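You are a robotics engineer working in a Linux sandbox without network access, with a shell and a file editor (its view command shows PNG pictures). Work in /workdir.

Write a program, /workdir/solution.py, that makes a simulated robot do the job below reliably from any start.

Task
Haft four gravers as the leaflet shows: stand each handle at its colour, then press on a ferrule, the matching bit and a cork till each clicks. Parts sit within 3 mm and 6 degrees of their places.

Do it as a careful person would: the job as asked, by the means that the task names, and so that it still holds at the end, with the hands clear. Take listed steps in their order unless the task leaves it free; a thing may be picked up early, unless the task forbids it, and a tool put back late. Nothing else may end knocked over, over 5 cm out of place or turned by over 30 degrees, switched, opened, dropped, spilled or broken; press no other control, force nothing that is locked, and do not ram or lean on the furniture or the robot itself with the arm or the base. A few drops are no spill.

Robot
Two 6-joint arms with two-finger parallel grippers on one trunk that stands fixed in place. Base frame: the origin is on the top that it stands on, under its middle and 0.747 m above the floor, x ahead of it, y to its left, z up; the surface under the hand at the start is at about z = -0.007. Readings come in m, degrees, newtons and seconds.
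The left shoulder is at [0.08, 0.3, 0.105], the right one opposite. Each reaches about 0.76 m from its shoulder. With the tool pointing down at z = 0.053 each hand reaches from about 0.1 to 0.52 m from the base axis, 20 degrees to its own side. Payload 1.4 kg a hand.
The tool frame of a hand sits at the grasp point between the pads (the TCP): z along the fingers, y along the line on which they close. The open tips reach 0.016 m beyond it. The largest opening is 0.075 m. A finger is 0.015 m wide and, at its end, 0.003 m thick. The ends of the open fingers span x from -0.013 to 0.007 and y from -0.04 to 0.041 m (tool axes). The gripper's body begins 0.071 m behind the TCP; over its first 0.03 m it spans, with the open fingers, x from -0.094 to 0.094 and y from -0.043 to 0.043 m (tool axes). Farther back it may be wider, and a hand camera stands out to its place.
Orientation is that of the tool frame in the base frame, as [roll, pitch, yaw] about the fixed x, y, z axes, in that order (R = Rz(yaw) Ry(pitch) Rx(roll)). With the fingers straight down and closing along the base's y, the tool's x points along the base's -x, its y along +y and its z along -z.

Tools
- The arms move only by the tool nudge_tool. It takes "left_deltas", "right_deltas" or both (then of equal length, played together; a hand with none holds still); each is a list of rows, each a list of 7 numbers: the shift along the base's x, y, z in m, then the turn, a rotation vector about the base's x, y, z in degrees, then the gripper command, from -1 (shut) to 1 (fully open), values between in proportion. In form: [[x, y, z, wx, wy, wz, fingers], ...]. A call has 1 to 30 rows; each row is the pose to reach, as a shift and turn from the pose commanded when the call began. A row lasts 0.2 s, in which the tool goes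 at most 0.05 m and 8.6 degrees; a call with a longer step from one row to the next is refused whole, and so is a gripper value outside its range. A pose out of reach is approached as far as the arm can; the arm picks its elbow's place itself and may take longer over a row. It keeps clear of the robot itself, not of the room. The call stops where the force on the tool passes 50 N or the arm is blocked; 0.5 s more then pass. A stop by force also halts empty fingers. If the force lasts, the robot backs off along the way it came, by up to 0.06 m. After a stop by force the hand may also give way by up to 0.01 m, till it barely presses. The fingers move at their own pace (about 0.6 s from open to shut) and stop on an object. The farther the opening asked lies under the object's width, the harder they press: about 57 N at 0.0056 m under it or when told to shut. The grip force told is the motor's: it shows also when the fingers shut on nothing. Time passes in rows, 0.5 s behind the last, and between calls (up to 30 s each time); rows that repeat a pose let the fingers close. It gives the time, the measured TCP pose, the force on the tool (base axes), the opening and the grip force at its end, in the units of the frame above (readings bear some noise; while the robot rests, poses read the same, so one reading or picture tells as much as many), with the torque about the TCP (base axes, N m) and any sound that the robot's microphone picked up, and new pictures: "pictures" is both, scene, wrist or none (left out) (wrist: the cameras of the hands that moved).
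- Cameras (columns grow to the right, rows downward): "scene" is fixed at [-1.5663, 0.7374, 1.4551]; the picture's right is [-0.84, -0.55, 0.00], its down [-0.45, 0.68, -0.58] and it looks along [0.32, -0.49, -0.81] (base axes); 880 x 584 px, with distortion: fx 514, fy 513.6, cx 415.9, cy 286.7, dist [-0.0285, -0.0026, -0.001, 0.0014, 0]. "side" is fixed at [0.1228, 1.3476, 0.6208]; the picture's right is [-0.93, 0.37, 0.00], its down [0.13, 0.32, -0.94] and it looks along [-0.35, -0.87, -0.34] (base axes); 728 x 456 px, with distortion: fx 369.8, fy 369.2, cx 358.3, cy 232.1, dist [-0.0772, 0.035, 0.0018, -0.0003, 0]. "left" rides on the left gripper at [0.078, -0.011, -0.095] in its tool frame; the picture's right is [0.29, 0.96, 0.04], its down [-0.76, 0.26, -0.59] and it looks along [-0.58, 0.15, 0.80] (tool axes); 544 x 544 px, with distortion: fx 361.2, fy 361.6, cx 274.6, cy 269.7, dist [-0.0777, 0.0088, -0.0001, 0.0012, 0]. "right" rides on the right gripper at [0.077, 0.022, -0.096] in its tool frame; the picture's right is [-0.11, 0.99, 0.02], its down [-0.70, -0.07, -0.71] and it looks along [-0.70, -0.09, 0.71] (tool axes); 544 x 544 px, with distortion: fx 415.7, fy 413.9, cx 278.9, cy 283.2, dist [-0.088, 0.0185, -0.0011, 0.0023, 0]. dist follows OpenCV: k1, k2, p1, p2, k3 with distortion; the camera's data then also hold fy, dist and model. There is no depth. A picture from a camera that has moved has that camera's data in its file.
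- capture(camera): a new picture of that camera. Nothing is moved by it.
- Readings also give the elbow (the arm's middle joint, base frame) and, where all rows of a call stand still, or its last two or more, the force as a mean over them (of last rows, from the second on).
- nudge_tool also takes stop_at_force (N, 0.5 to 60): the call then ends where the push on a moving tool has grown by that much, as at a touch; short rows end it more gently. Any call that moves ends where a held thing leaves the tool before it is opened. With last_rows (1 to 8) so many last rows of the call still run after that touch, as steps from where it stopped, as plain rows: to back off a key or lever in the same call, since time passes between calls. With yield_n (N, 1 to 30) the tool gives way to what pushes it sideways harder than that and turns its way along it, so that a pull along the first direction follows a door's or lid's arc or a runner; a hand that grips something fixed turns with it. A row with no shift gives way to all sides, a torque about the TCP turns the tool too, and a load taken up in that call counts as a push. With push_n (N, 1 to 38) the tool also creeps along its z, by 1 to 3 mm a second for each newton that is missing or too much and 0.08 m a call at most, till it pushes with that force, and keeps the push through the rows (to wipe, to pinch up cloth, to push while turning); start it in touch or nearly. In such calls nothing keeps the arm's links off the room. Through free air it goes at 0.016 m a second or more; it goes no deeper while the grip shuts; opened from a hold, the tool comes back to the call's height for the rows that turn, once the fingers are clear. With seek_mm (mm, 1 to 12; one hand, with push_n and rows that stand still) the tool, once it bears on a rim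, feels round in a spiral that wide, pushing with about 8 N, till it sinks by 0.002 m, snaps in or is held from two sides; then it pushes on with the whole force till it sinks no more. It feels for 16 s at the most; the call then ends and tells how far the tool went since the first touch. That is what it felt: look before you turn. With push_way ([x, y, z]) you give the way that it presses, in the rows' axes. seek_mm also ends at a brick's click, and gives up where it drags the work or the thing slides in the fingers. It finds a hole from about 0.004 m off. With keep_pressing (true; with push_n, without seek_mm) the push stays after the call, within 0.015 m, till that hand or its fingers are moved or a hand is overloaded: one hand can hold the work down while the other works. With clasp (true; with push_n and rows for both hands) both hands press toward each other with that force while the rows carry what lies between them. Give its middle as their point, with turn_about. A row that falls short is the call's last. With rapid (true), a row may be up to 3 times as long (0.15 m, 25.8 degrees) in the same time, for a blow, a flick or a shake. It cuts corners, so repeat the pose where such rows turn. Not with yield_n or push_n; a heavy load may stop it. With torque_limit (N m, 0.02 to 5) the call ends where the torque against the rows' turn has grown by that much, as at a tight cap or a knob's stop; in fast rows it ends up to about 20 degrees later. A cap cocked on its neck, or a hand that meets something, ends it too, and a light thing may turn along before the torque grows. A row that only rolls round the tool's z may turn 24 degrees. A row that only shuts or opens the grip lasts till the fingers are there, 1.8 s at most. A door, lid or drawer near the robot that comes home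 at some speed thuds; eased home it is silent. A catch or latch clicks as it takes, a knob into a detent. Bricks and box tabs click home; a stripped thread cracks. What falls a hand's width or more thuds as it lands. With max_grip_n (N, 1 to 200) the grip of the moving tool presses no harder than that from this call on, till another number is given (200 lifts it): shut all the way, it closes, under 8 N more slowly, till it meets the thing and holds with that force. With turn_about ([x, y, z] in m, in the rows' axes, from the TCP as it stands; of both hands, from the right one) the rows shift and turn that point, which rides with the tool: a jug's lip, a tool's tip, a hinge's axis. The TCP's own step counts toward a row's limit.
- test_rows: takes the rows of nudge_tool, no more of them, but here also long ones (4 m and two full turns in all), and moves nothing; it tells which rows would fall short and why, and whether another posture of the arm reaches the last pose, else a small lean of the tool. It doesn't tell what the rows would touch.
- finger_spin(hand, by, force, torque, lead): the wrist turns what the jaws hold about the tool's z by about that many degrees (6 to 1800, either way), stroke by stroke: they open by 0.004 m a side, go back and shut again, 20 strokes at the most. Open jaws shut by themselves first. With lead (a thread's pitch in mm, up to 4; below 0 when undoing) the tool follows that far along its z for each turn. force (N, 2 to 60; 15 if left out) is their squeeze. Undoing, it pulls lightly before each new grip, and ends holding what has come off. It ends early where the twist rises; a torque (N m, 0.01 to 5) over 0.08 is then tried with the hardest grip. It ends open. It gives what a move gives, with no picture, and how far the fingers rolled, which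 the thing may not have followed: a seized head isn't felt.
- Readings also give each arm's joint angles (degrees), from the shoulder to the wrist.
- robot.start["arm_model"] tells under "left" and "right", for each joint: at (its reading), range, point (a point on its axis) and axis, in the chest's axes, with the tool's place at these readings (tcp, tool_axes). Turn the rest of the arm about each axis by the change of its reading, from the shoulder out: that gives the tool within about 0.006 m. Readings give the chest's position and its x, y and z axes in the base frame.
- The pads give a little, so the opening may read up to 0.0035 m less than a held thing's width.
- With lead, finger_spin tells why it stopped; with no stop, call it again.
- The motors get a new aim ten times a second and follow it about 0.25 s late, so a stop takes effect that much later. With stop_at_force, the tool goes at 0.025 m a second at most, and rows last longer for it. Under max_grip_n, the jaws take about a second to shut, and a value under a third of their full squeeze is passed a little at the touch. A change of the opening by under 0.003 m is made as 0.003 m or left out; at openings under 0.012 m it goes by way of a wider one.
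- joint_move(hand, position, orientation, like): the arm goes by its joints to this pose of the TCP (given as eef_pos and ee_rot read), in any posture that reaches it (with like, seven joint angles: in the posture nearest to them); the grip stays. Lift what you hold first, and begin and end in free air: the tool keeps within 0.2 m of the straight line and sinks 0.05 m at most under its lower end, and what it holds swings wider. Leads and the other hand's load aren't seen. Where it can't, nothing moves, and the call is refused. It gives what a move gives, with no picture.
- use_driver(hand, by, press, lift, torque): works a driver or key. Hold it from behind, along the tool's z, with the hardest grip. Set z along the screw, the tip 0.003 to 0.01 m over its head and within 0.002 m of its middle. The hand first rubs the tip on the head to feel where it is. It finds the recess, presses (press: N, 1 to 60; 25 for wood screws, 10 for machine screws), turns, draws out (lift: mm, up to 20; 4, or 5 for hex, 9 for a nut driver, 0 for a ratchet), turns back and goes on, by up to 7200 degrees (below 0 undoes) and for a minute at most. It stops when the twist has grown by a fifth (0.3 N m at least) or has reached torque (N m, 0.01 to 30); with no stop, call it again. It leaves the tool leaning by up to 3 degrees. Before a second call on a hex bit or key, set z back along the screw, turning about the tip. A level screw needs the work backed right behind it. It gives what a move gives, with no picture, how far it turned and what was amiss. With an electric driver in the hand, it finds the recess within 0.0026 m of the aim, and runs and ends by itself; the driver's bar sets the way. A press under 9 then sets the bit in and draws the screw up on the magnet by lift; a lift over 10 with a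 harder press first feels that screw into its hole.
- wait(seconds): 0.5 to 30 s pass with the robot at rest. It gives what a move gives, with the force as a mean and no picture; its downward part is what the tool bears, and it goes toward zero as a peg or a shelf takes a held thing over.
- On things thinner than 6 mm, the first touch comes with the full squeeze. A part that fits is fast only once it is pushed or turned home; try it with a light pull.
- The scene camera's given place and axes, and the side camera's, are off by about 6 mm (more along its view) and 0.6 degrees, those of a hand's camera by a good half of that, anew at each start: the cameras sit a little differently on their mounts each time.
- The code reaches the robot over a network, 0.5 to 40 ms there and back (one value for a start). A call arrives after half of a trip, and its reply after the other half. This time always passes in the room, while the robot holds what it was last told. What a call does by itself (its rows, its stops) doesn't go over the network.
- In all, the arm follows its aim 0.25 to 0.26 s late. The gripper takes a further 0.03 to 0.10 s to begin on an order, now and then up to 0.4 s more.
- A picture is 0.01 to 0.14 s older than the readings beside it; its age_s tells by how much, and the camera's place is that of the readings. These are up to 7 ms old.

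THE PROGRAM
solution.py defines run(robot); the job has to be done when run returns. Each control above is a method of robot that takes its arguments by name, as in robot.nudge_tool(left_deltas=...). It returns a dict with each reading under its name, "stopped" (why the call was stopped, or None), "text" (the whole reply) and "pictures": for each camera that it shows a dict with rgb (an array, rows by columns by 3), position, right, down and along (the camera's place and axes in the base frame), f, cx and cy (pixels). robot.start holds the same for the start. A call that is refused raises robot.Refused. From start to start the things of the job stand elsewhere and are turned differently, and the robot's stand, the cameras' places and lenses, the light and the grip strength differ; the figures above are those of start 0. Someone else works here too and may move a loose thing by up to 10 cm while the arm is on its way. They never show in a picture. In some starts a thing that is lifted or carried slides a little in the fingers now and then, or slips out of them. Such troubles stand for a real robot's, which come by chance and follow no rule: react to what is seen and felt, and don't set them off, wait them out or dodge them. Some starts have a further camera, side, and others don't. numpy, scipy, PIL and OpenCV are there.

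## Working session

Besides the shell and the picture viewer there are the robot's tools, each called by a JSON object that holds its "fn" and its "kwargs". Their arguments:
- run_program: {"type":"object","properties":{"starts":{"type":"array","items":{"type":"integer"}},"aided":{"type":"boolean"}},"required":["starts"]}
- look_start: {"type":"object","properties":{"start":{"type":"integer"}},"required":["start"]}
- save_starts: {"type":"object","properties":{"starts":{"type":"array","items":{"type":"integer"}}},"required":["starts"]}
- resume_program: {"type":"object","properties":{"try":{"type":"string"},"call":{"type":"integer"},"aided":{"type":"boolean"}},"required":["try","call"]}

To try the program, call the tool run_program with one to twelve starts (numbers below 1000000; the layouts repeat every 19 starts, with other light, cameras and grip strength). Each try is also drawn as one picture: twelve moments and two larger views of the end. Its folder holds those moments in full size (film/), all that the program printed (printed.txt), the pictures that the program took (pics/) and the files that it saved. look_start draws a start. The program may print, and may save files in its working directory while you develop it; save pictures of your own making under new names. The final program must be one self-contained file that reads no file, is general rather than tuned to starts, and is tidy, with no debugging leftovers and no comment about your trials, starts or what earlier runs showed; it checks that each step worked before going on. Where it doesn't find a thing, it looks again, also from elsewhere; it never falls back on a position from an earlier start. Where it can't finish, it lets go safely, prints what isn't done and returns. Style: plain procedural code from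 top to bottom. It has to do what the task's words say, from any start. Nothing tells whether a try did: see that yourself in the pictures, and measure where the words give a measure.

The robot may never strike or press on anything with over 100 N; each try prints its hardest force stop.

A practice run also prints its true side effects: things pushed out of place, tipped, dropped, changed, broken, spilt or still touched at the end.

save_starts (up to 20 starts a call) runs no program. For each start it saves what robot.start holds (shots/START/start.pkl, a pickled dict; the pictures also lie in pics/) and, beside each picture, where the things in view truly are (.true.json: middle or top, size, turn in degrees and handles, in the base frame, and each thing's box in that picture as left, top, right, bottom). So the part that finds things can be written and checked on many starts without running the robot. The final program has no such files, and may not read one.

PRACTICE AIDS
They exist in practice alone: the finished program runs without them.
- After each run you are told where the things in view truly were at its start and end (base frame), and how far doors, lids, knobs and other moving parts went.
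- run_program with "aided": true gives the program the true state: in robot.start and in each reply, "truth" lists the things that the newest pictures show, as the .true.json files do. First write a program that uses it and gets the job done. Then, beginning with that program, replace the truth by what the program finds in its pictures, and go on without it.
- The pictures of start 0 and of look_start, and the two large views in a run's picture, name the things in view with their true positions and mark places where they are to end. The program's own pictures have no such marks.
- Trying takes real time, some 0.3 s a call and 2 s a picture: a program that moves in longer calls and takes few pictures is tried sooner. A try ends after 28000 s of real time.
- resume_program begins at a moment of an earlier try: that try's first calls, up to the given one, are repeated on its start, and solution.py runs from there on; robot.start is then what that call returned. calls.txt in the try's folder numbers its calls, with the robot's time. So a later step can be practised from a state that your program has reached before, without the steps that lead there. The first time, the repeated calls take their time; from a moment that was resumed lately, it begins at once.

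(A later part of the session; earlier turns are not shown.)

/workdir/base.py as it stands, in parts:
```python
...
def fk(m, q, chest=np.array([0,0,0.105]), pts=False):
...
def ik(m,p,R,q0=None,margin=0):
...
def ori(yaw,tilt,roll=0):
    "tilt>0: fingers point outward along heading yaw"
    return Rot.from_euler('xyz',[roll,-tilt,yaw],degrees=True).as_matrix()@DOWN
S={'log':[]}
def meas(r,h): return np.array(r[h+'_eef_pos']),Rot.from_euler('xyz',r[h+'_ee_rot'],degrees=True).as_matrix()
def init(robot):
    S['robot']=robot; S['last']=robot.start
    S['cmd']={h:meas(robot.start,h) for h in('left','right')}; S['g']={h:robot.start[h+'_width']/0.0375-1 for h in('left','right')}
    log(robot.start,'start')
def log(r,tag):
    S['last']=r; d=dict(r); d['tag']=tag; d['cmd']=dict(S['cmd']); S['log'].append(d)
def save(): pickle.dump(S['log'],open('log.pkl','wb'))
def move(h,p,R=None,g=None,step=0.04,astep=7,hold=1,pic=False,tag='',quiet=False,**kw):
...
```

{"fn": "run_program", "kwargs": {"starts": [0], "aided": true}}

```text
start 0: the program ran to its end; ended at 32 s after 18 calls; force stops 0; side effects: none; picture: runs/002_start0/film.png
truly, at the start (base frame, m): red banded handle middle [0.342, 0.188, 0.038], turned -81.0 degrees; blue banded handle middle [0.159, 0.216, 0.027], turned 36.0 degrees; green banded handle middle [0.394, 0.196, 0.038], turned -81.0 degrees; yellow banded handle middle [0.289, 0.18, 0.038], turned -81.0 degrees; brass ferrule middle [0.241, 0.111, 0.01], turned -129.0 degrees; red banded bit middle [0.347, -0.202, 0.054], turned -81.0 degrees; cork guard middle [0.362, 0.144, 0.012], turned -168.0 degrees; brass ferrule middle [0.264, 0.008, 0.01], turned -81.0 degrees; blue banded bit middle [0.297, -0.231,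 0.051], turned 72.0 degrees; cork guard middle [0.422, 0.032, 0.016], turned -81.0 degrees; brass ferrule middle [0.272, -0.045, 0.01], turned -81.0 degrees; green banded bit middle [0.442, -0.207, 0.051], turned 108.0 degrees; cork guard middle [0.485, -0.072, 0.001], turned -76.0 degrees; yellow banded bit middle [0.399, -0.194, 0.054], turned -81.0 degrees; cork guard middle [0.492, -0.125, 0.001], turned -166.0 degrees; graver parts board middle [0.344, -0.007, 0.009], turned -81.0 degrees
truly, at the end (base frame, m): red banded handle middle [0.342, 0.188, 0.038], turned -81.0 degrees; blue banded handle middle [0.159, 0.216, 0.027], turned 36.0 degrees; green banded handle middle [0.394, 0.196, 0.038], turned -81.0 degrees; yellow banded handle middle [0.289, 0.18, 0.038], turned -81.0 degrees; brass ferrule middle [0.241, 0.111, 0.01], turned -129.0 degrees; red banded bit middle [0.347, -0.202, 0.054], turned -81.0 degrees; brass ferrule middle [0.264, 0.008, 0.01], turned -81.0 degrees; blue banded bit middle [0.297, -0.231, 0.051], turned 72.0 degrees; cork guard middle [0.422, 0.032, 0.016], turned -81.0 degrees; brass ferrule middle [0.272, -0.045, 0.01], turned -81.0 degrees; green banded bit middle [0.442, -0.207, 0.051], turned 108.0 degrees; cork guard middle [0.485, -0.072, 0.001], turned -76.0 degrees; brass ferrule middle [0.28, -0.097, 0.01], turned -81.0 degrees; yellow banded bit middle [0.399, -0.194, 0.054], turned -81.0 degrees; cork guard middle [0.492, -0.125, 0.001], turned -166.0 degrees; graver parts board middle [0.344, -0.007, 0.009], turned -81.0 degrees
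t t 14.8 cmd [0.25 0.33 0.17] err [29.4 50.6 -8.4] [  26.    17.2 -101.6] F [1.1, 0.3, -0.1] w 0.0749 None 
10  right t 15.9 cmd [ 0.33 -0.3   0.16] err [ 4.5  4.3 -1.9] [ 0.5 -0.6  0.3] F [1.3, -0.2, 0.7] w 0.0749 None 
time_s: 15.9
left_eef_pos: [0.2795, 0.3806, 0.1616]
left_ee_rot: [177.8, -17.1, 76.3]
left_ft_force: [1.4, -0.9, 0.3]
left_moment: [0.05, -0.05, -0.01]
left_width: 0.0749
left_grasp_force: 0.1
left_joint angles: [1.9, -19.1, 0.0, 116.8, 76.4, 106.2, -103.0]
left_elbow: [-0.006, 0.3021, 0.3541]
right_eef_pos: [0.3345, -0.2957, 0.1581]
right_ee_rot: [179.5, 0.6, -179.7]
right_ft_force: [1.3, -0.2, 0.7]
right_moment: [-0.01, 0.0, -0.02]
right_width: 0.0749
right_grasp_force: 0.0
right_joint angles: [0.6, 10.1, 0.0, 85.9, 83.4, 89.5, 0.3]
right_elbow: [0.1261, -0.2991, 0.3652]
right joints allow a turn about the tool's z of: [120.0, -120.0]
chest position: [0.0, -0.0001, 0.105]
chest axes: [[1.0, 0.0, 0.0], [0.0, 1.0, 0.0], [0.0, 0.0, 1.0]]
dict_keys(['stopped', 'text', 'time_s', 'left_eef_pos', 'left_ee_rot', 'left_ft_force', 'left_moment', 'left_width', 'left_grasp_force', 'left_joint angles', 'left_elbow', 'right_eef_pos', 'right_ee_rot', 'right_ft_force', 'right_moment', 'right_width', 'right_grasp_force', 'right_joint angles', 'right_elbow', "right joints allow a turn about the tool's z of", 'chest position', 'chest axes', 'truth', 'pictures'])
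11  right t 19.3 cmd [ 0.3   -0.22   0.175] err [ 4.   1.6 -1.1] [ 0.3 -0.1 -0.6] F [2.0, 0.6, 1.0] w 0.0749 None 
[ 0.3754 -0.367   0.2042] [ 0.0869 -0.4924 -0.866 ]
12  right t 20.2 cmd [ 0.3754 -0.367   0.2042] err [-60.9 120.2 -25.4] [24.3  3.5 -0. ] F [-0.6, 0.6, 0.2] w 0.0749 None 
[ 0.3866 -0.2167  0.2083] [ 0.3116 -0.3922 -0.8655]
13  right t 21.7 cmd [ 0.3866 -0.2167  0.2083] err [-64.4 115.6 -27.7] [21.4 11.1  2.8] F [-0.5, -1.3, -0.7] w 0.0749 None 
[ 0.3845 -0.0781  0.1936] [ 0.4219 -0.272  -0.8649]
14  right t 23.1 cmd [ 0.3845 -0.0781  0.1936] err [-60.7  94.9 -21.9] [18.7 15.4  0.4] F [-1.3, -1.6, 0.1] w 0.0749 None 
15  right t 27.2 cmd [ 0.3  -0.06  0.17] err [-60.6  95.1 -25.4] [  8.5 -21.4  -1.2] F [1.8, 1.4, 0.8] w 0.0749 None 
16  right t 28.5 cmd [ 0.36 -0.02  0.2 ] err [-62.4  91.4 -22.8] [  4.9 -22.7   0.4] F [0.5, -1.6, -0.9] w 0.0749 None 
17  right t 29.9 cmd [ 0.4  -0.1   0.18] err [-61.9  95.8 -24.8] [  4.6 -23.3  -0.3] F [0.6, 1.3, 0.7] w 0.0749 None 
18  right t 32.0 cmd [ 0.25 -0.33  0.17] err [-57.4  93.3 -18. ] [  4.9 -24.3  -2.1] F [-0.4, 0.9, 1.7] w 0.0749 None
```

```bash
cd /workdir; ls runs/002_start0 runs/002_start0/pics | head -30; grep -E '^[0-9]+ ' runs/002_start0/printed.txt | head -9; python3 -c "
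import pickle
L=pickle.load(open('runs/002_start0/log.pkl','rb'))
for i in (2,3,12): print([l for l in L[i]['text'].split('\n') if not l.startswith(('left_','right_','chest'))])
"
cat > mont.py <<'E'
import sys,pickle,numpy as np,cv2
def montage(ims,out,cols=3,size=544,labels=None):
    rows=(len(ims)+cols-1)//cols
    W=np.zeros((rows*size,cols*size,3),np.uint8)
    for k,im in enumerate(ims):
        im=cv2.resize(im,(size,size),interpolation=cv2.INTER_AREA if size<im.shape[0] else cv2.INTER_CUBIC).copy()
        if labels: cv2.putText(im,str(labels[k]),(4,size-8),0,0.5,(255,255,0),1,cv2.LINE_AA)
        W[k//cols*size:(k//cols+1)*size,k%cols*size:(k%cols+1)*size]=im
    cv2.imwrite(out,W[:,:,::-1])
if __name__=='__main__':
    L=pickle.load(open(sys.argv[1]+'/log.pkl','rb'))
    cols,size=int(sys.argv[2]),int(sys.argv[3]); ims=[];lab=[]
    for i in map(int,sys.argv[4:]):
        for c,p in L[i]['pictures'].items(): ims.append(p['rgb']); lab.append(f"{i} {c} {L[i]['tag']}")
    montage(ims,'v/m.png',cols,size,lab)
E
python3 mont.py runs/002_start0 3 544 1 2 3 4 5 6 7 8 13
```

```text
runs/002_start0:
calls.txt
film
film.png
log.pkl
pics
printed.txt
solution.py

runs/002_start0/pics:
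000_left.json
000_left.png
000_right.json
000_right.png
000_scene.json
000_scene.png
000_side.json
000_side.png
001_left.json
001_left.png
002_left.json
002_left.png
003_left.json
003_left.png
005_left.json
005_left.png
006_left.json
006_left.png
007_left.json
007_left.png
1  left t 1.4 cmd [0.33 0.3  0.16] err [ 5.6 -2.7 -2.7] [-0.5 -0.2  0.2] F [1.5, 0.1, 0.1] w 0.0749 None 
2  left t 4.7 cmd [0.3   0.22  0.175] err [ 3.8 -2.5 -1.7] [-0.4 -0.1  0.6] F [-0.4, -0.5, 0.5] w 0.0749 None 
3  left t 6.4 cmd [0.3754 0.367  0.2042] err [-5.  -1.4 -1.2] [-0.5  0.4  0.3] F [-0.7, -0.4, -1.6] w 0.0749 None 
4  left t 8.0 cmd [0.3865 0.2166 0.2083] err [-0.4 -0.5 -0.9] [-0.2  0.6 -0.2] F [-0.1, 1.0, -0.4] w 0.0749 None 
5  left t 9.5 cmd [0.3844 0.0781 0.1935] err [-0.9  2.4  0.6] [-0.4  0.2  0.4] F [-1.1, 1.8, -0.9] w 0.0749 None 
6  left t 10.6 cmd [0.3  0.06 0.17] err [74.  16.7 21.4] [ 43.9   4.1 -88.3] F [1.2, 0.1, -0.3] w 0.0749 None 
7  left t 11.3 cmd [0.36 0.02 0.2 ] err [24.1 49.5 -5. ] [ 57.6  16.6 -88.4] F [-1.7, 2.5, -0.7] w 0.0749 None 
8  left t 12.7 cmd [0.4  0.1  0.18] err [26.  50.4 -9.7] [ 58.5  18.1 -87.7] F [1.1, -0.9, -0.1] w 0.0749 None 
9  left t 14.8 cmd [0.25 0.33 0.17] err [29.4 50.6 -8.4] [  26.    17.2 -101.6] F [1.1, 0.3, -0.1] w 0.0749 None 
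['time_s: 4.7', "left joints allow a turn about the tool's z of: [50.0, -190.0]"]
['time_s: 6.4', "left joints allow a turn about the tool's z of: [30.0, -210.0]"]
['time_s: 20.2', 'right hand out of reach, approached as far as the arm can: row 2 (row 2: joint 4 at its end (1 is at the shoulder); short by 0.034 m and 6.0 degrees)', "right joints allow a turn about the tool's z of: [60.0, -50.0]"]
```

View /workdir/v/m.png

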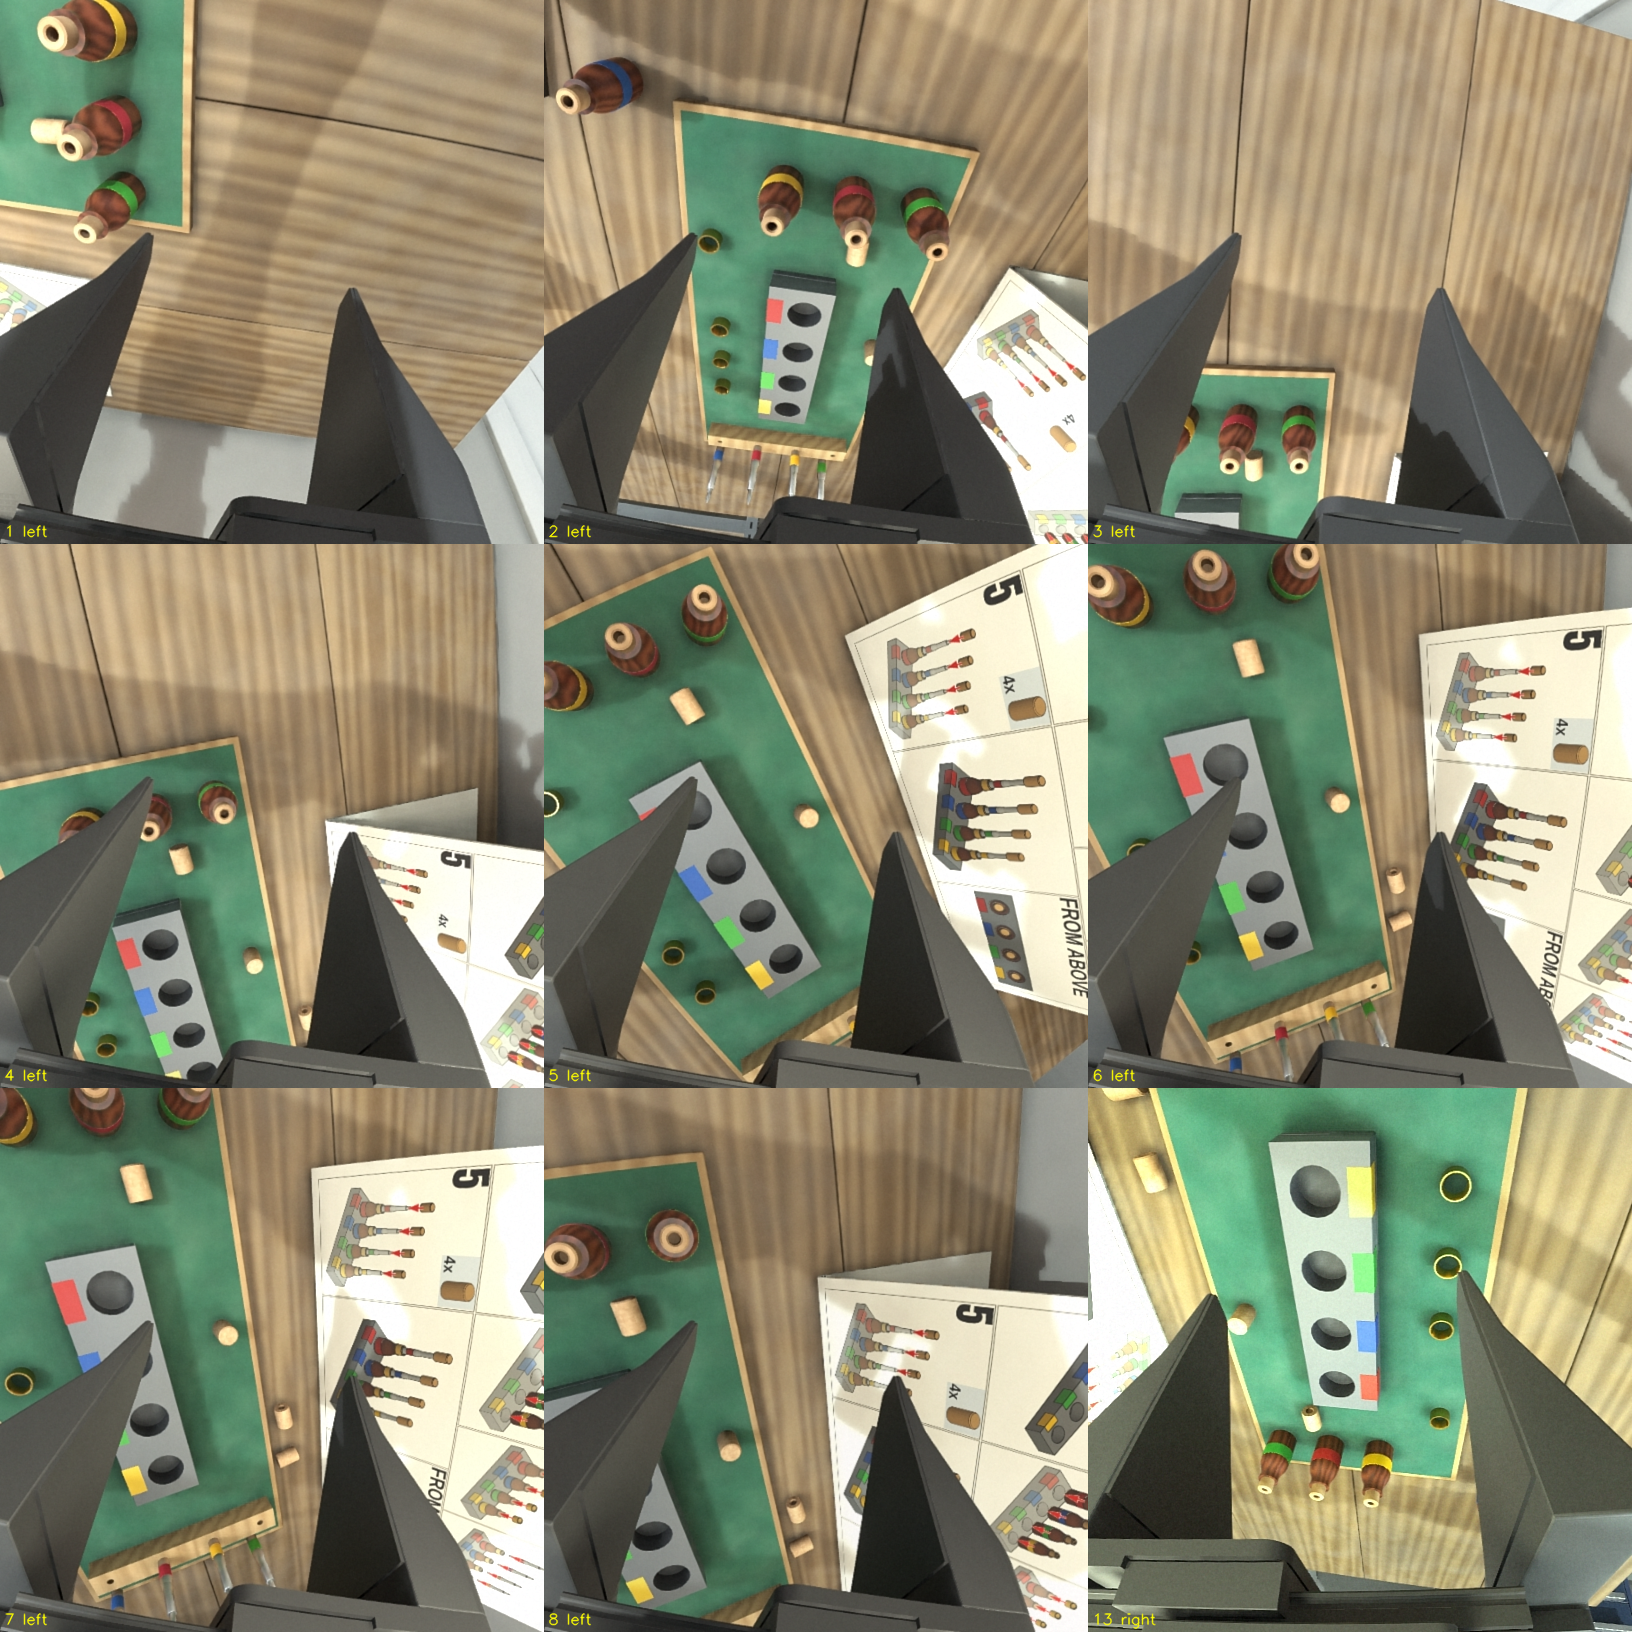

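```bash
cd /workdir; cat >> base.py <<'E'
def jmove(h,p=None,R=None,q=None,g=None,pic=False,tag='',hold=1,**kw):
    m=S['robot'].start.get('arm_model',S.get('model'))[h]
    p0,R0=S['cmd'][h]; q0,_=ik(m,p0,R0,S['last'][h+'_joint angles'])
    if q is None:
        q,e=ik(m,np.array(p,float),R,margin=1)
        if e>1e-3: q,e=ik(m,np.array(p,float),R,q0,margin=1)
        if e>1e-3: print('UNREACHABLE',tag,p,q,e); return None
    q=np.array(q,float)
    if g is not None: S['g'][h]=g
    n=1
    while True:
        W=[(p0,R0)]+[fk(m,q0+(q-q0)*(i+1)/n) for i in range(n)]
        W=[(a,Rot.from_matrix(b).as_matrix()) for a,b in W]
        if all(np.linalg.norm(a[0]-b[0])<0.04 and Rot.from_matrix(a[1]@b[1].T).magnitude()<np.radians(7) for a,b in zip(W,W[1:])): break
        n+=1
    W=W[1:]+[W[-1]]*hold
    while W:
        part,W=W[:24],W[24:]
        p0,R0=S['cmd'][h]
        a=dict(kw); a[h+'_deltas']=[[*map(float,p-p0),*map(float,Rot.from_matrix(R@R0.T).as_rotvec(degrees=True)),float(np.clip(S['g'][h],-1,1))] for p,R in part]
        if pic and not W: a['pictures']='wrist'
        r=S['robot'].nudge_tool(**a); S['cmd'][h]=part[-1]; log(r,tag)
        pm,Rm=meas(r,h)
        print(len(S['log'])-1,tag,h,'t',r['time_s'],'cmd',S['cmd'][h][0],'err',np.round((pm-S['cmd'][h][0])*1000,1),np.round(np.degrees(Rot.from_matrix(Rm@S['cmd'][h][1].T).as_rotvec()),1),'F',r[h+'_ft_force'],'w',r[h+'_width'],r['stopped'],extra(r))
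        if r['stopped']: break
    return r
def extra(r): return [l for l in r['text'].split('\n') if not l.startswith(('left_','right_','chest','time_s','left joints','right joints'))]
E
cat > e2.py <<'E'
P=[('left',(0.28,0.25,0.2),0,30),('left',(0.3,0.0,0.3),0,50),('left',(0.35,0.0,0.3),0,35),('left',(0.4,0.1,0.28),0,40),('left',(0.4,-0.1,0.28),0,45),
('left',(0.3,0.25,0.2),-40,30),('left',(0.36,0.25,0.1),-80,30),('left',(0.36,0.23,0.09),-80,45),('left',(0.34,0.2,0.11),-80,20),
('left',(0.3,0.2,0.14),-40,10),('left',(0.24,0.11,0.06),-30,0),('left',(0.24,0.11,0.045),-30,20),('left',(0.33,0.07,0.065),0,0),('left',(0.40,0.035,0.065),0,15),('left',(0.3,0.1,0.17),0,15),('left',(0.25,0.33,0.17),0,10),
('right',(0.33,-0.33,0.17),30,20),('right',(0.33,-0.28,0.15),80,35),('right',(0.32,-0.27,0.12),80,50),('right',(0.4,-0.26,0.12),70,50),('right',(0.4,-0.26,0.18),70,30),('right',(0.42,-0.16,0.15),70,10),('right',(0.25,-0.33,0.17),0,10)]
def run(robot):
    init(robot)
    for h,p,y,t in P: jmove(h,p,ori(y,t),pic=True)
    for g in (0.2,-0.3,-0.6,-1):
        for h in ('left','right'): move(h,S['cmd'][h][0],g=g,pic=True)
    save()
E
cat base.py e2.py > solution.py; python3 -c "
from solution import *
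st=pickle.load(open('shots/0/start.pkl','rb'))
for h,p,y,t in P:
    q,e=ik(st['arm_model'][h],np.array(p),ori(y,t),margin=1)
    if e>1e-3: print(h,p,y,t,q,e)
"
```

```text
left (0.35, 0.0, 0.3) 0 35 [ 52.4412  30.12     0.      25.9183  83.7265 117.0587  46.7298] 0.11744937451911765
left (0.4, -0.1, 0.28) 0 45 [ 57.6278  40.849    0.      25.9183  76.9096 126.6784  47.8463] 0.04018996526112022
```

{"fn": "run_program", "kwargs": {"starts": [0], "aided": true}}

```text
start 0: the program ran to its end; ended at 47 s after 29 calls; force stops 0; side effects: none; picture: runs/003_start0/film.png
truly, at the start (base frame, m): red banded handle middle [0.342, 0.188, 0.038], turned -81.0 degrees; blue banded handle middle [0.159, 0.216, 0.027], turned 36.0 degrees; green banded handle middle [0.394, 0.196, 0.038], turned -81.0 degrees; yellow banded handle middle [0.289, 0.18, 0.038], turned -81.0 degrees; brass ferrule middle [0.241, 0.111, 0.01], turned -129.0 degrees; red banded bit middle [0.347, -0.202, 0.054], turned -81.0 degrees; cork guard middle [0.362, 0.144, 0.012], turned -168.0 degrees; brass ferrule middle [0.264, 0.008, 0.01], turned -81.0 degrees; blue banded bit middle [0.297, -0.231, 0.051], turned 72.0 degrees; cork guard middle [0.422, 0.032, 0.016], turned -81.0 degrees; brass ferrule middle [0.272, -0.045, 0.01], turned -81.0 degrees; green banded bit middle [0.442, -0.207, 0.051], turned 108.0 degrees; cork guard middle [0.485, -0.072, 0.001], turned -76.0 degrees; yellow banded bit middle [0.399, -0.194, 0.054], turned -81.0 degrees; cork guard middle [0.492, -0.125, 0.001], turned -166.0 degrees; graver parts board middle [0.344, -0.007, 0.009], turned -81.0 degrees
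truly, at the end (base frame, m): red banded handle middle [0.342, 0.188, 0.038], turned -81.0 degrees; blue banded handle middle [0.159, 0.216, 0.027], turned 36.0 degrees; green banded handle middle [0.394, 0.196, 0.038], turned -81.0 degrees; yellow banded handle middle [0.289, 0.18, 0.038], turned -81.0 degrees; brass ferrule middle [0.241, 0.111, 0.01], turned -129.0 degrees; red banded bit middle [0.347, -0.202, 0.054], turned -81.0 degrees; cork guard middle [0.362, 0.144, 0.012], turned -168.0 degrees; brass ferrule middle [0.264, 0.008, 0.01], turned -81.0 degrees; blue banded bit middle [0.297, -0.231, 0.051], turned 72.0 degrees; cork guard middle [0.422, 0.032, 0.016], turned -81.0 degrees; brass ferrule middle [0.272, -0.045, 0.01], turned -81.0 degrees; green banded bit middle [0.442, -0.207, 0.051], turned 108.0 degrees; cork guard middle [0.485, -0.072, 0.001], turned -76.0 degrees; yellow banded bit middle [0.399, -0.194, 0.054], turned -81.0 degrees; cork guard middle [0.492, -0.125, 0.001], turned -166.0 degrees; graver parts board middle [0.344, -0.007, 0.009], turned -81.0 degrees
34 0.2  0.11] err [ 1.3  1.  -6.8] [-0.3  0.6 -0.2] F [-0.2, 0.5, 0.1] w 0.0749 None []
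8  left t 14.8 cmd [0.3  0.2  0.14] err [ 0.3 -0.6 -4.5] [-0.1  0.6 -0.2] F [-0.4, 0.9, -1.7] w 0.0749 None []
9  left t 16.3 cmd [0.24 0.11 0.06] err [-1.8 -1.4  2.7] [-0.5  0.1 -0.3] F [0.2, 1.2, 0.0] w 0.0749 None []
10  left t 17.7 cmd [0.24  0.11  0.045] err [-0.7 -0.5 -1.5] [ 0.3  0.9 -0.1] F [1.4, -1.5, -1.0] w 0.0749 None []
11  left t 19.6 cmd [0.33  0.07  0.065] err [0.  0.7 0.5] [-0.1 -1.  -0.7] F [-1.8, 0.3, -0.1] w 0.0749 None []
12  left t 20.9 cmd [0.4   0.035 0.065] err [-3.9  3.5  2.9] [-0.2  0.4 -0.2] F [0.0, 0.4, 0.2] w 0.0749 None []
13  left t 22.7 cmd [0.3  0.1  0.17] err [ 3.2 -2.1 -4.5] [-0.7  0.  -0.3] F [0.8, -0.5, 0.3] w 0.0749 None []
14  left t 25.0 cmd [0.25 0.33 0.17] err [4.6 3.1 0.3] [ 0.8 -0.5  0.2] F [1.5, -0.6, 0.9] w 0.0749 None []
15  right t 27.0 cmd [ 0.33 -0.33  0.17] err [0.3 0.4 0. ] [-0.5  0.5 -0.2] F [0.0, 0.2, 0.8] w 0.0749 None []
16  right t 29.3 cmd [ 0.33 -0.28  0.15] err [ 3.5 -1.2  3.9] [-0.7 -1.4 -0. ] F [0.7, 0.7, 0.0] w 0.0749 None []
17  right t 30.6 cmd [ 0.32 -0.27  0.12] err [-0.9 -1.   2.6] [-0.6 -0.2 -0. ] F [0.9, 0.0, 1.0] w 0.0749 None []
18  right t 32.0 cmd [ 0.4  -0.26  0.12] err [-4.6 -0.9 -1.2] [ 0.   0.3 -0.1] F [-1.8, 0.3, -0.5] w 0.0749 None []
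19  right t 33.3 cmd [ 0.4  -0.26  0.18] err [-1.2  0.9  1.5] [ 0.6 -0.6  0.4] F [-0.1, 0.1, -1.9] w 0.0749 None []
20  right t 34.9 cmd [ 0.42 -0.16  0.15] err [0.9 1.4 3. ] [ 0.7 -0.5  0.3] F [-1.1, -1.2, -1.3] w 0.0749 None []
21  right t 37.8 cmd [ 0.25 -0.33  0.17] err [1.5 2.3 0.5] [0.3 0.5 0.8] F [0.5, 0.7, 0.9] w 0.0749 None []
22  left t 38.9 cmd [0.25 0.33 0.17] err [3.9 2.8 0.1] [ 0.5 -0.4  0.3] F [0.7, 0.3, -0.1] w 0.045 None 
23  right t 40.1 cmd [ 0.25 -0.33  0.17] err [0.7 2.7 0.2] [0.4 0.5 0.6] F [0.4, -0.6, 0.7] w 0.045 None 
24  left t 41.2 cmd [0.25 0.33 0.17] err [3.9 2.7 0.1] [ 0.5 -0.4  0.2] F [0.6, -1.1, 0.1] w 0.0259 None 
25  right t 42.3 cmd [ 0.25 -0.33  0.17] err [0.6 2.2 0.2] [0.4 0.5 0.4] F [0.4, -1.0, 0.6] w 0.0259 None 
26  left t 43.5 cmd [0.25 0.33 0.17] err [3.9 2.6 0.1] [ 0.5 -0.4  0.3] F [0.3, 0.3, 0.9] w 0.0151 None 
27  right t 44.6 cmd [ 0.25 -0.33  0.17] err [0.6 2.4 0.2] [0.4 0.5 0.4] F [0.4, 0.2, 0.5] w 0.0151 None 
28  left t 45.7 cmd [0.25 0.33 0.17] err [3.8 3.  0.1] [ 0.6 -0.4  0.2] F [0.1, 0.0, 1.0] w 0.0 None 
29  right t 46.9 cmd [ 0.25 -0.33  0.17] err [0.6 2.2 0.2] [0.4 0.5 0.3] F [0.3, 0.5, 0.2] w 0.0 None
```

```bash
cd /workdir; python3 mont.py runs/003_start0 3 544 2 3 5 6 9 12 17 18 20; cp v/m.png v/m1.png;  python3 mont.py runs/003_start0 4 400 22 24 26 28 23 25 27 29
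```

```text
(no output)
```

View /workdir/v/m1.png

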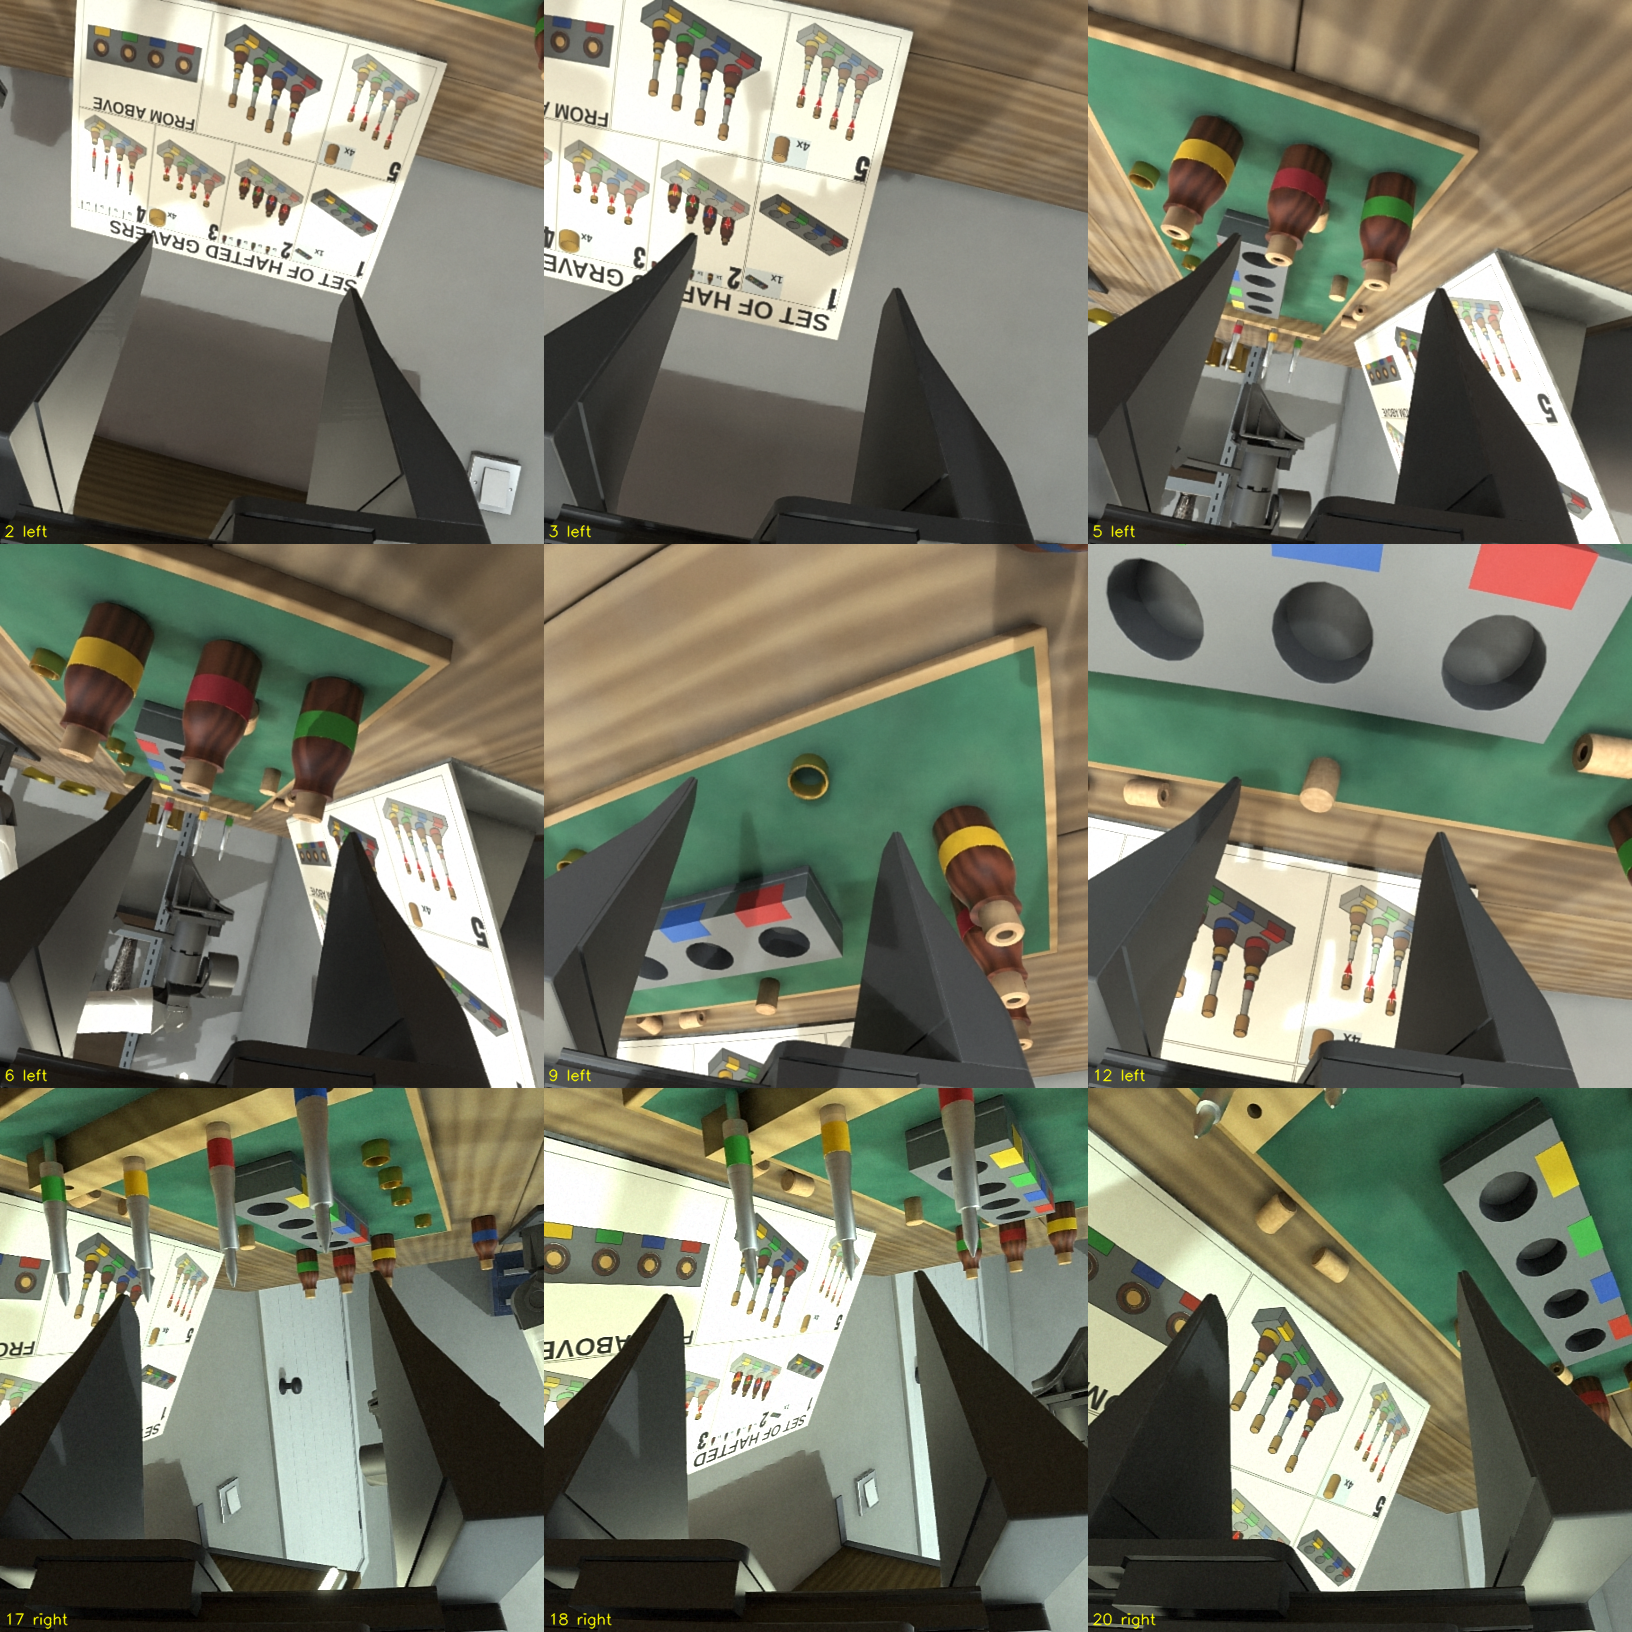

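View /workdir/v/m.png

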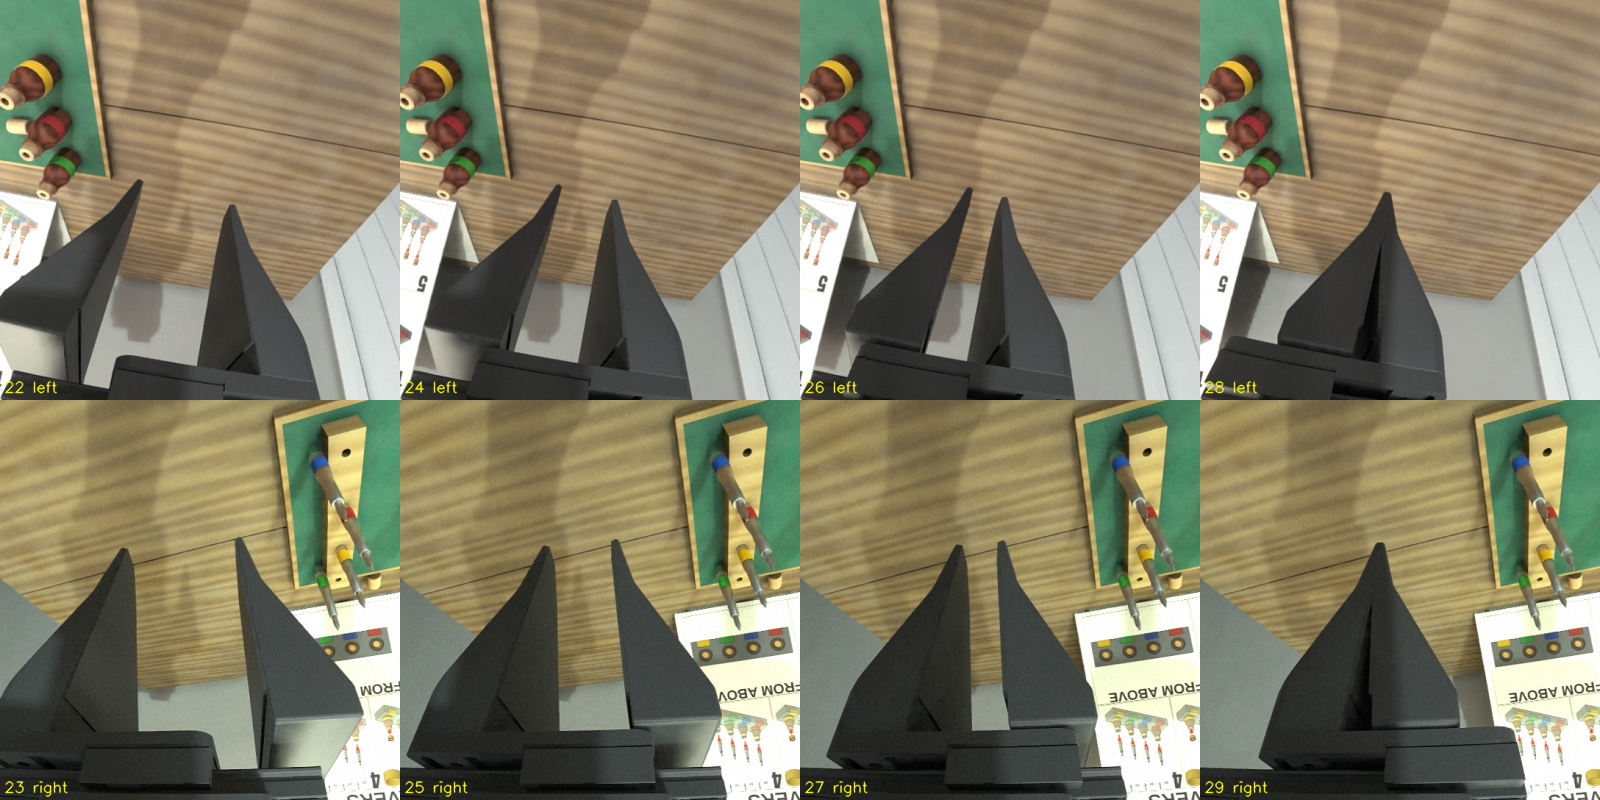

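```bash
cd /workdir; cat > tb.py <<'E'
from base import *
from scipy.optimize import least_squares
import itertools,sys
def proj(pic,c,Rc,X):
    Y=(X-c)@Rc; x=Y[:,0]/Y[:,2]; y=Y[:,1]/Y[:,2]; r=x*x+y*y; k1,k2,p1,p2,_=pic['dist']
    d=1+k1*r+k2*r*r
    return np.c_[pic['f']*(x*d+2*p1*x*y+p2*(r+2*x*x))+pic['cx'],pic['fy']*(y*d+p1*(r+2*y*y)+2*p2*x*y)+pic['cy']]
C=np.array(list(itertools.product((-.5,.5),repeat=3)))
def campose(pic,things):
    c0=np.array(pic['position']); R0=Rot.from_matrix(np.c_[pic['right'],pic['down'],pic['along']]).as_matrix()
    T=[t for t in things if 'box' in t and t['tilt']==0 and t['size'][0]<0.1 and min(t['box'])>0 and max(t['box'])<544]
    if len(T)<3: return None
    def res(x):
        o=[]
        for t in T:
            X=np.array(t['centre'])+Rot.from_euler('z',t['yaw'],degrees=True).apply(C*t['size'])
            u=proj(pic,c0+x[:3],Rot.from_rotvec(x[3:]).as_matrix()@R0,X)
            o+=list(np.r_[u.min(0),u.max(0)]-t['box'])
        return np.array(o)
    s=least_squares(res,np.zeros(6))
    return c0,R0,s.x,np.std(s.fun),len(T)
if __name__=='__main__':
  for run in sys.argv[1:]:
    L=pickle.load(open(run+'/log.pkl','rb'))
    for i,r in enumerate(L):
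        if i==1: print(type(r['truth']), str(r['truth'])[:300])
        for h,pic in r['pictures'].items():
            if h not in('left','right') or i==0: continue
            tr=r['truth']; tr=tr['things'] if isinstance(tr,dict) else tr
            o=campose(pic,tr)
            if o is None: continue
            c0,R0,x,e,n=o; p,R=meas(r,h)
            ptrue=c0+x[:3]+Rot.from_rotvec(x[3:]).apply(p-c0)
            print(i,h,n,round(e,2),'cam',np.round(x[:3]*1000,1),'rot',np.round(np.degrees(x[3:]),1),'tcp',np.round((ptrue-p)*1000,1),np.round(r[h+'_joint angles']))
E
python3 tb.py runs/002_start0 runs/003_start0; ls runs/003_start0/pics | head -12
```

```text
<class 'list'> [{'name': 'red banded handle', 'centre': [0.342, 0.188, 0.038], 'size': [0.03, 0.03, 0.068], 'yaw': -81.0, 'tilt': 0, 'foot_top_z': [0.005, 0.072]}, {'name': 'blue banded handle', 'centre': [0.159, 0.216, 0.027], 'size': [0.03, 0.03, 0.068], 'yaw': 36.0, 'tilt': 0, 'foot_top_z': [-0.007, 0.06]}, {'n
<class 'list'> [{'name': 'red banded handle', 'centre': [0.342, 0.188, 0.038], 'size': [0.03, 0.03, 0.068], 'yaw': -81.0, 'tilt': 0, 'foot_top_z': [0.005, 0.072]}, {'name': 'blue banded handle', 'centre': [0.159, 0.216, 0.027], 'size': [0.03, 0.03, 0.068], 'yaw': 36.0, 'tilt': 0, 'foot_top_z': [-0.007, 0.06]}, {'n
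000_left.json
000_left.png
000_right.json
000_right.png
000_scene.json
000_scene.png
000_side.json
000_side.png
001_left.json
001_left.png
002_left.json
002_left.png
```

```bash
cd /workdir; python3 -c "
from tb import *
import json
for s in range(19):
  r=pickle.load(open(f'shots/{s}/start.pkl','rb'))
  for h in ('left','right'):
    o=campose(r['pictures'][h],json.load(open(f'shots/{s}/pics/000_{h}.true.json'))['things'])
    if o is None: continue
    c0,R0,x,e,n=o; p,R=meas(r,h)
    ptrue=c0+x[:3]+Rot.from_rotvec(x[3:]).apply(p-c0)
    print(s,h,n,round(e,2),'cam',np.round(x[:3]*1000,1),'rot',np.round(np.degrees(x[3:]),1),'tcp',np.round((ptrue-p)*1000,1))
L=pickle.load(open('runs/003_start0/log.pkl','rb'))
print([ (t['name'],t.get('box')) for t in L[5]['truth']])
print([t for t in L[5]['truth'] if 'holder' in t['name'] or 'leaf' in t['name']])
from mont import montage
ims=[];lab=[]
for s in range(19):
  r=pickle.load(open(f'shots/{s}/start.pkl','rb'))
  for h in ('left','right'): ims.append(r['pictures'][h]['rgb']); lab.append(f'{s}{h[0]}')
montage(ims,'v/m.png',8,220,lab)
"
```

```text
[('red banded handle', None), ('blue banded handle', None), ('green banded handle', None), ('yellow banded handle', None), ('brass ferrule', None), ('red banded bit', None), ('cork guard', None), ('brass ferrule', None), ('blue banded bit', None), ('cork guard', None), ('brass ferrule', None), ('green banded bit', None), ('cork guard', None), ('yellow banded bit', None), ('cork guard', None), ('iron hafting holder', None)]
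[{'name': 'iron hafting holder', 'centre': [0.344, -0.007, 0.017], 'size': [0.216, 0.058, 0.025], 'yaw': -81.0, 'tilt': 0, 'foot_top_z': [0.004, 0.03]}]
```

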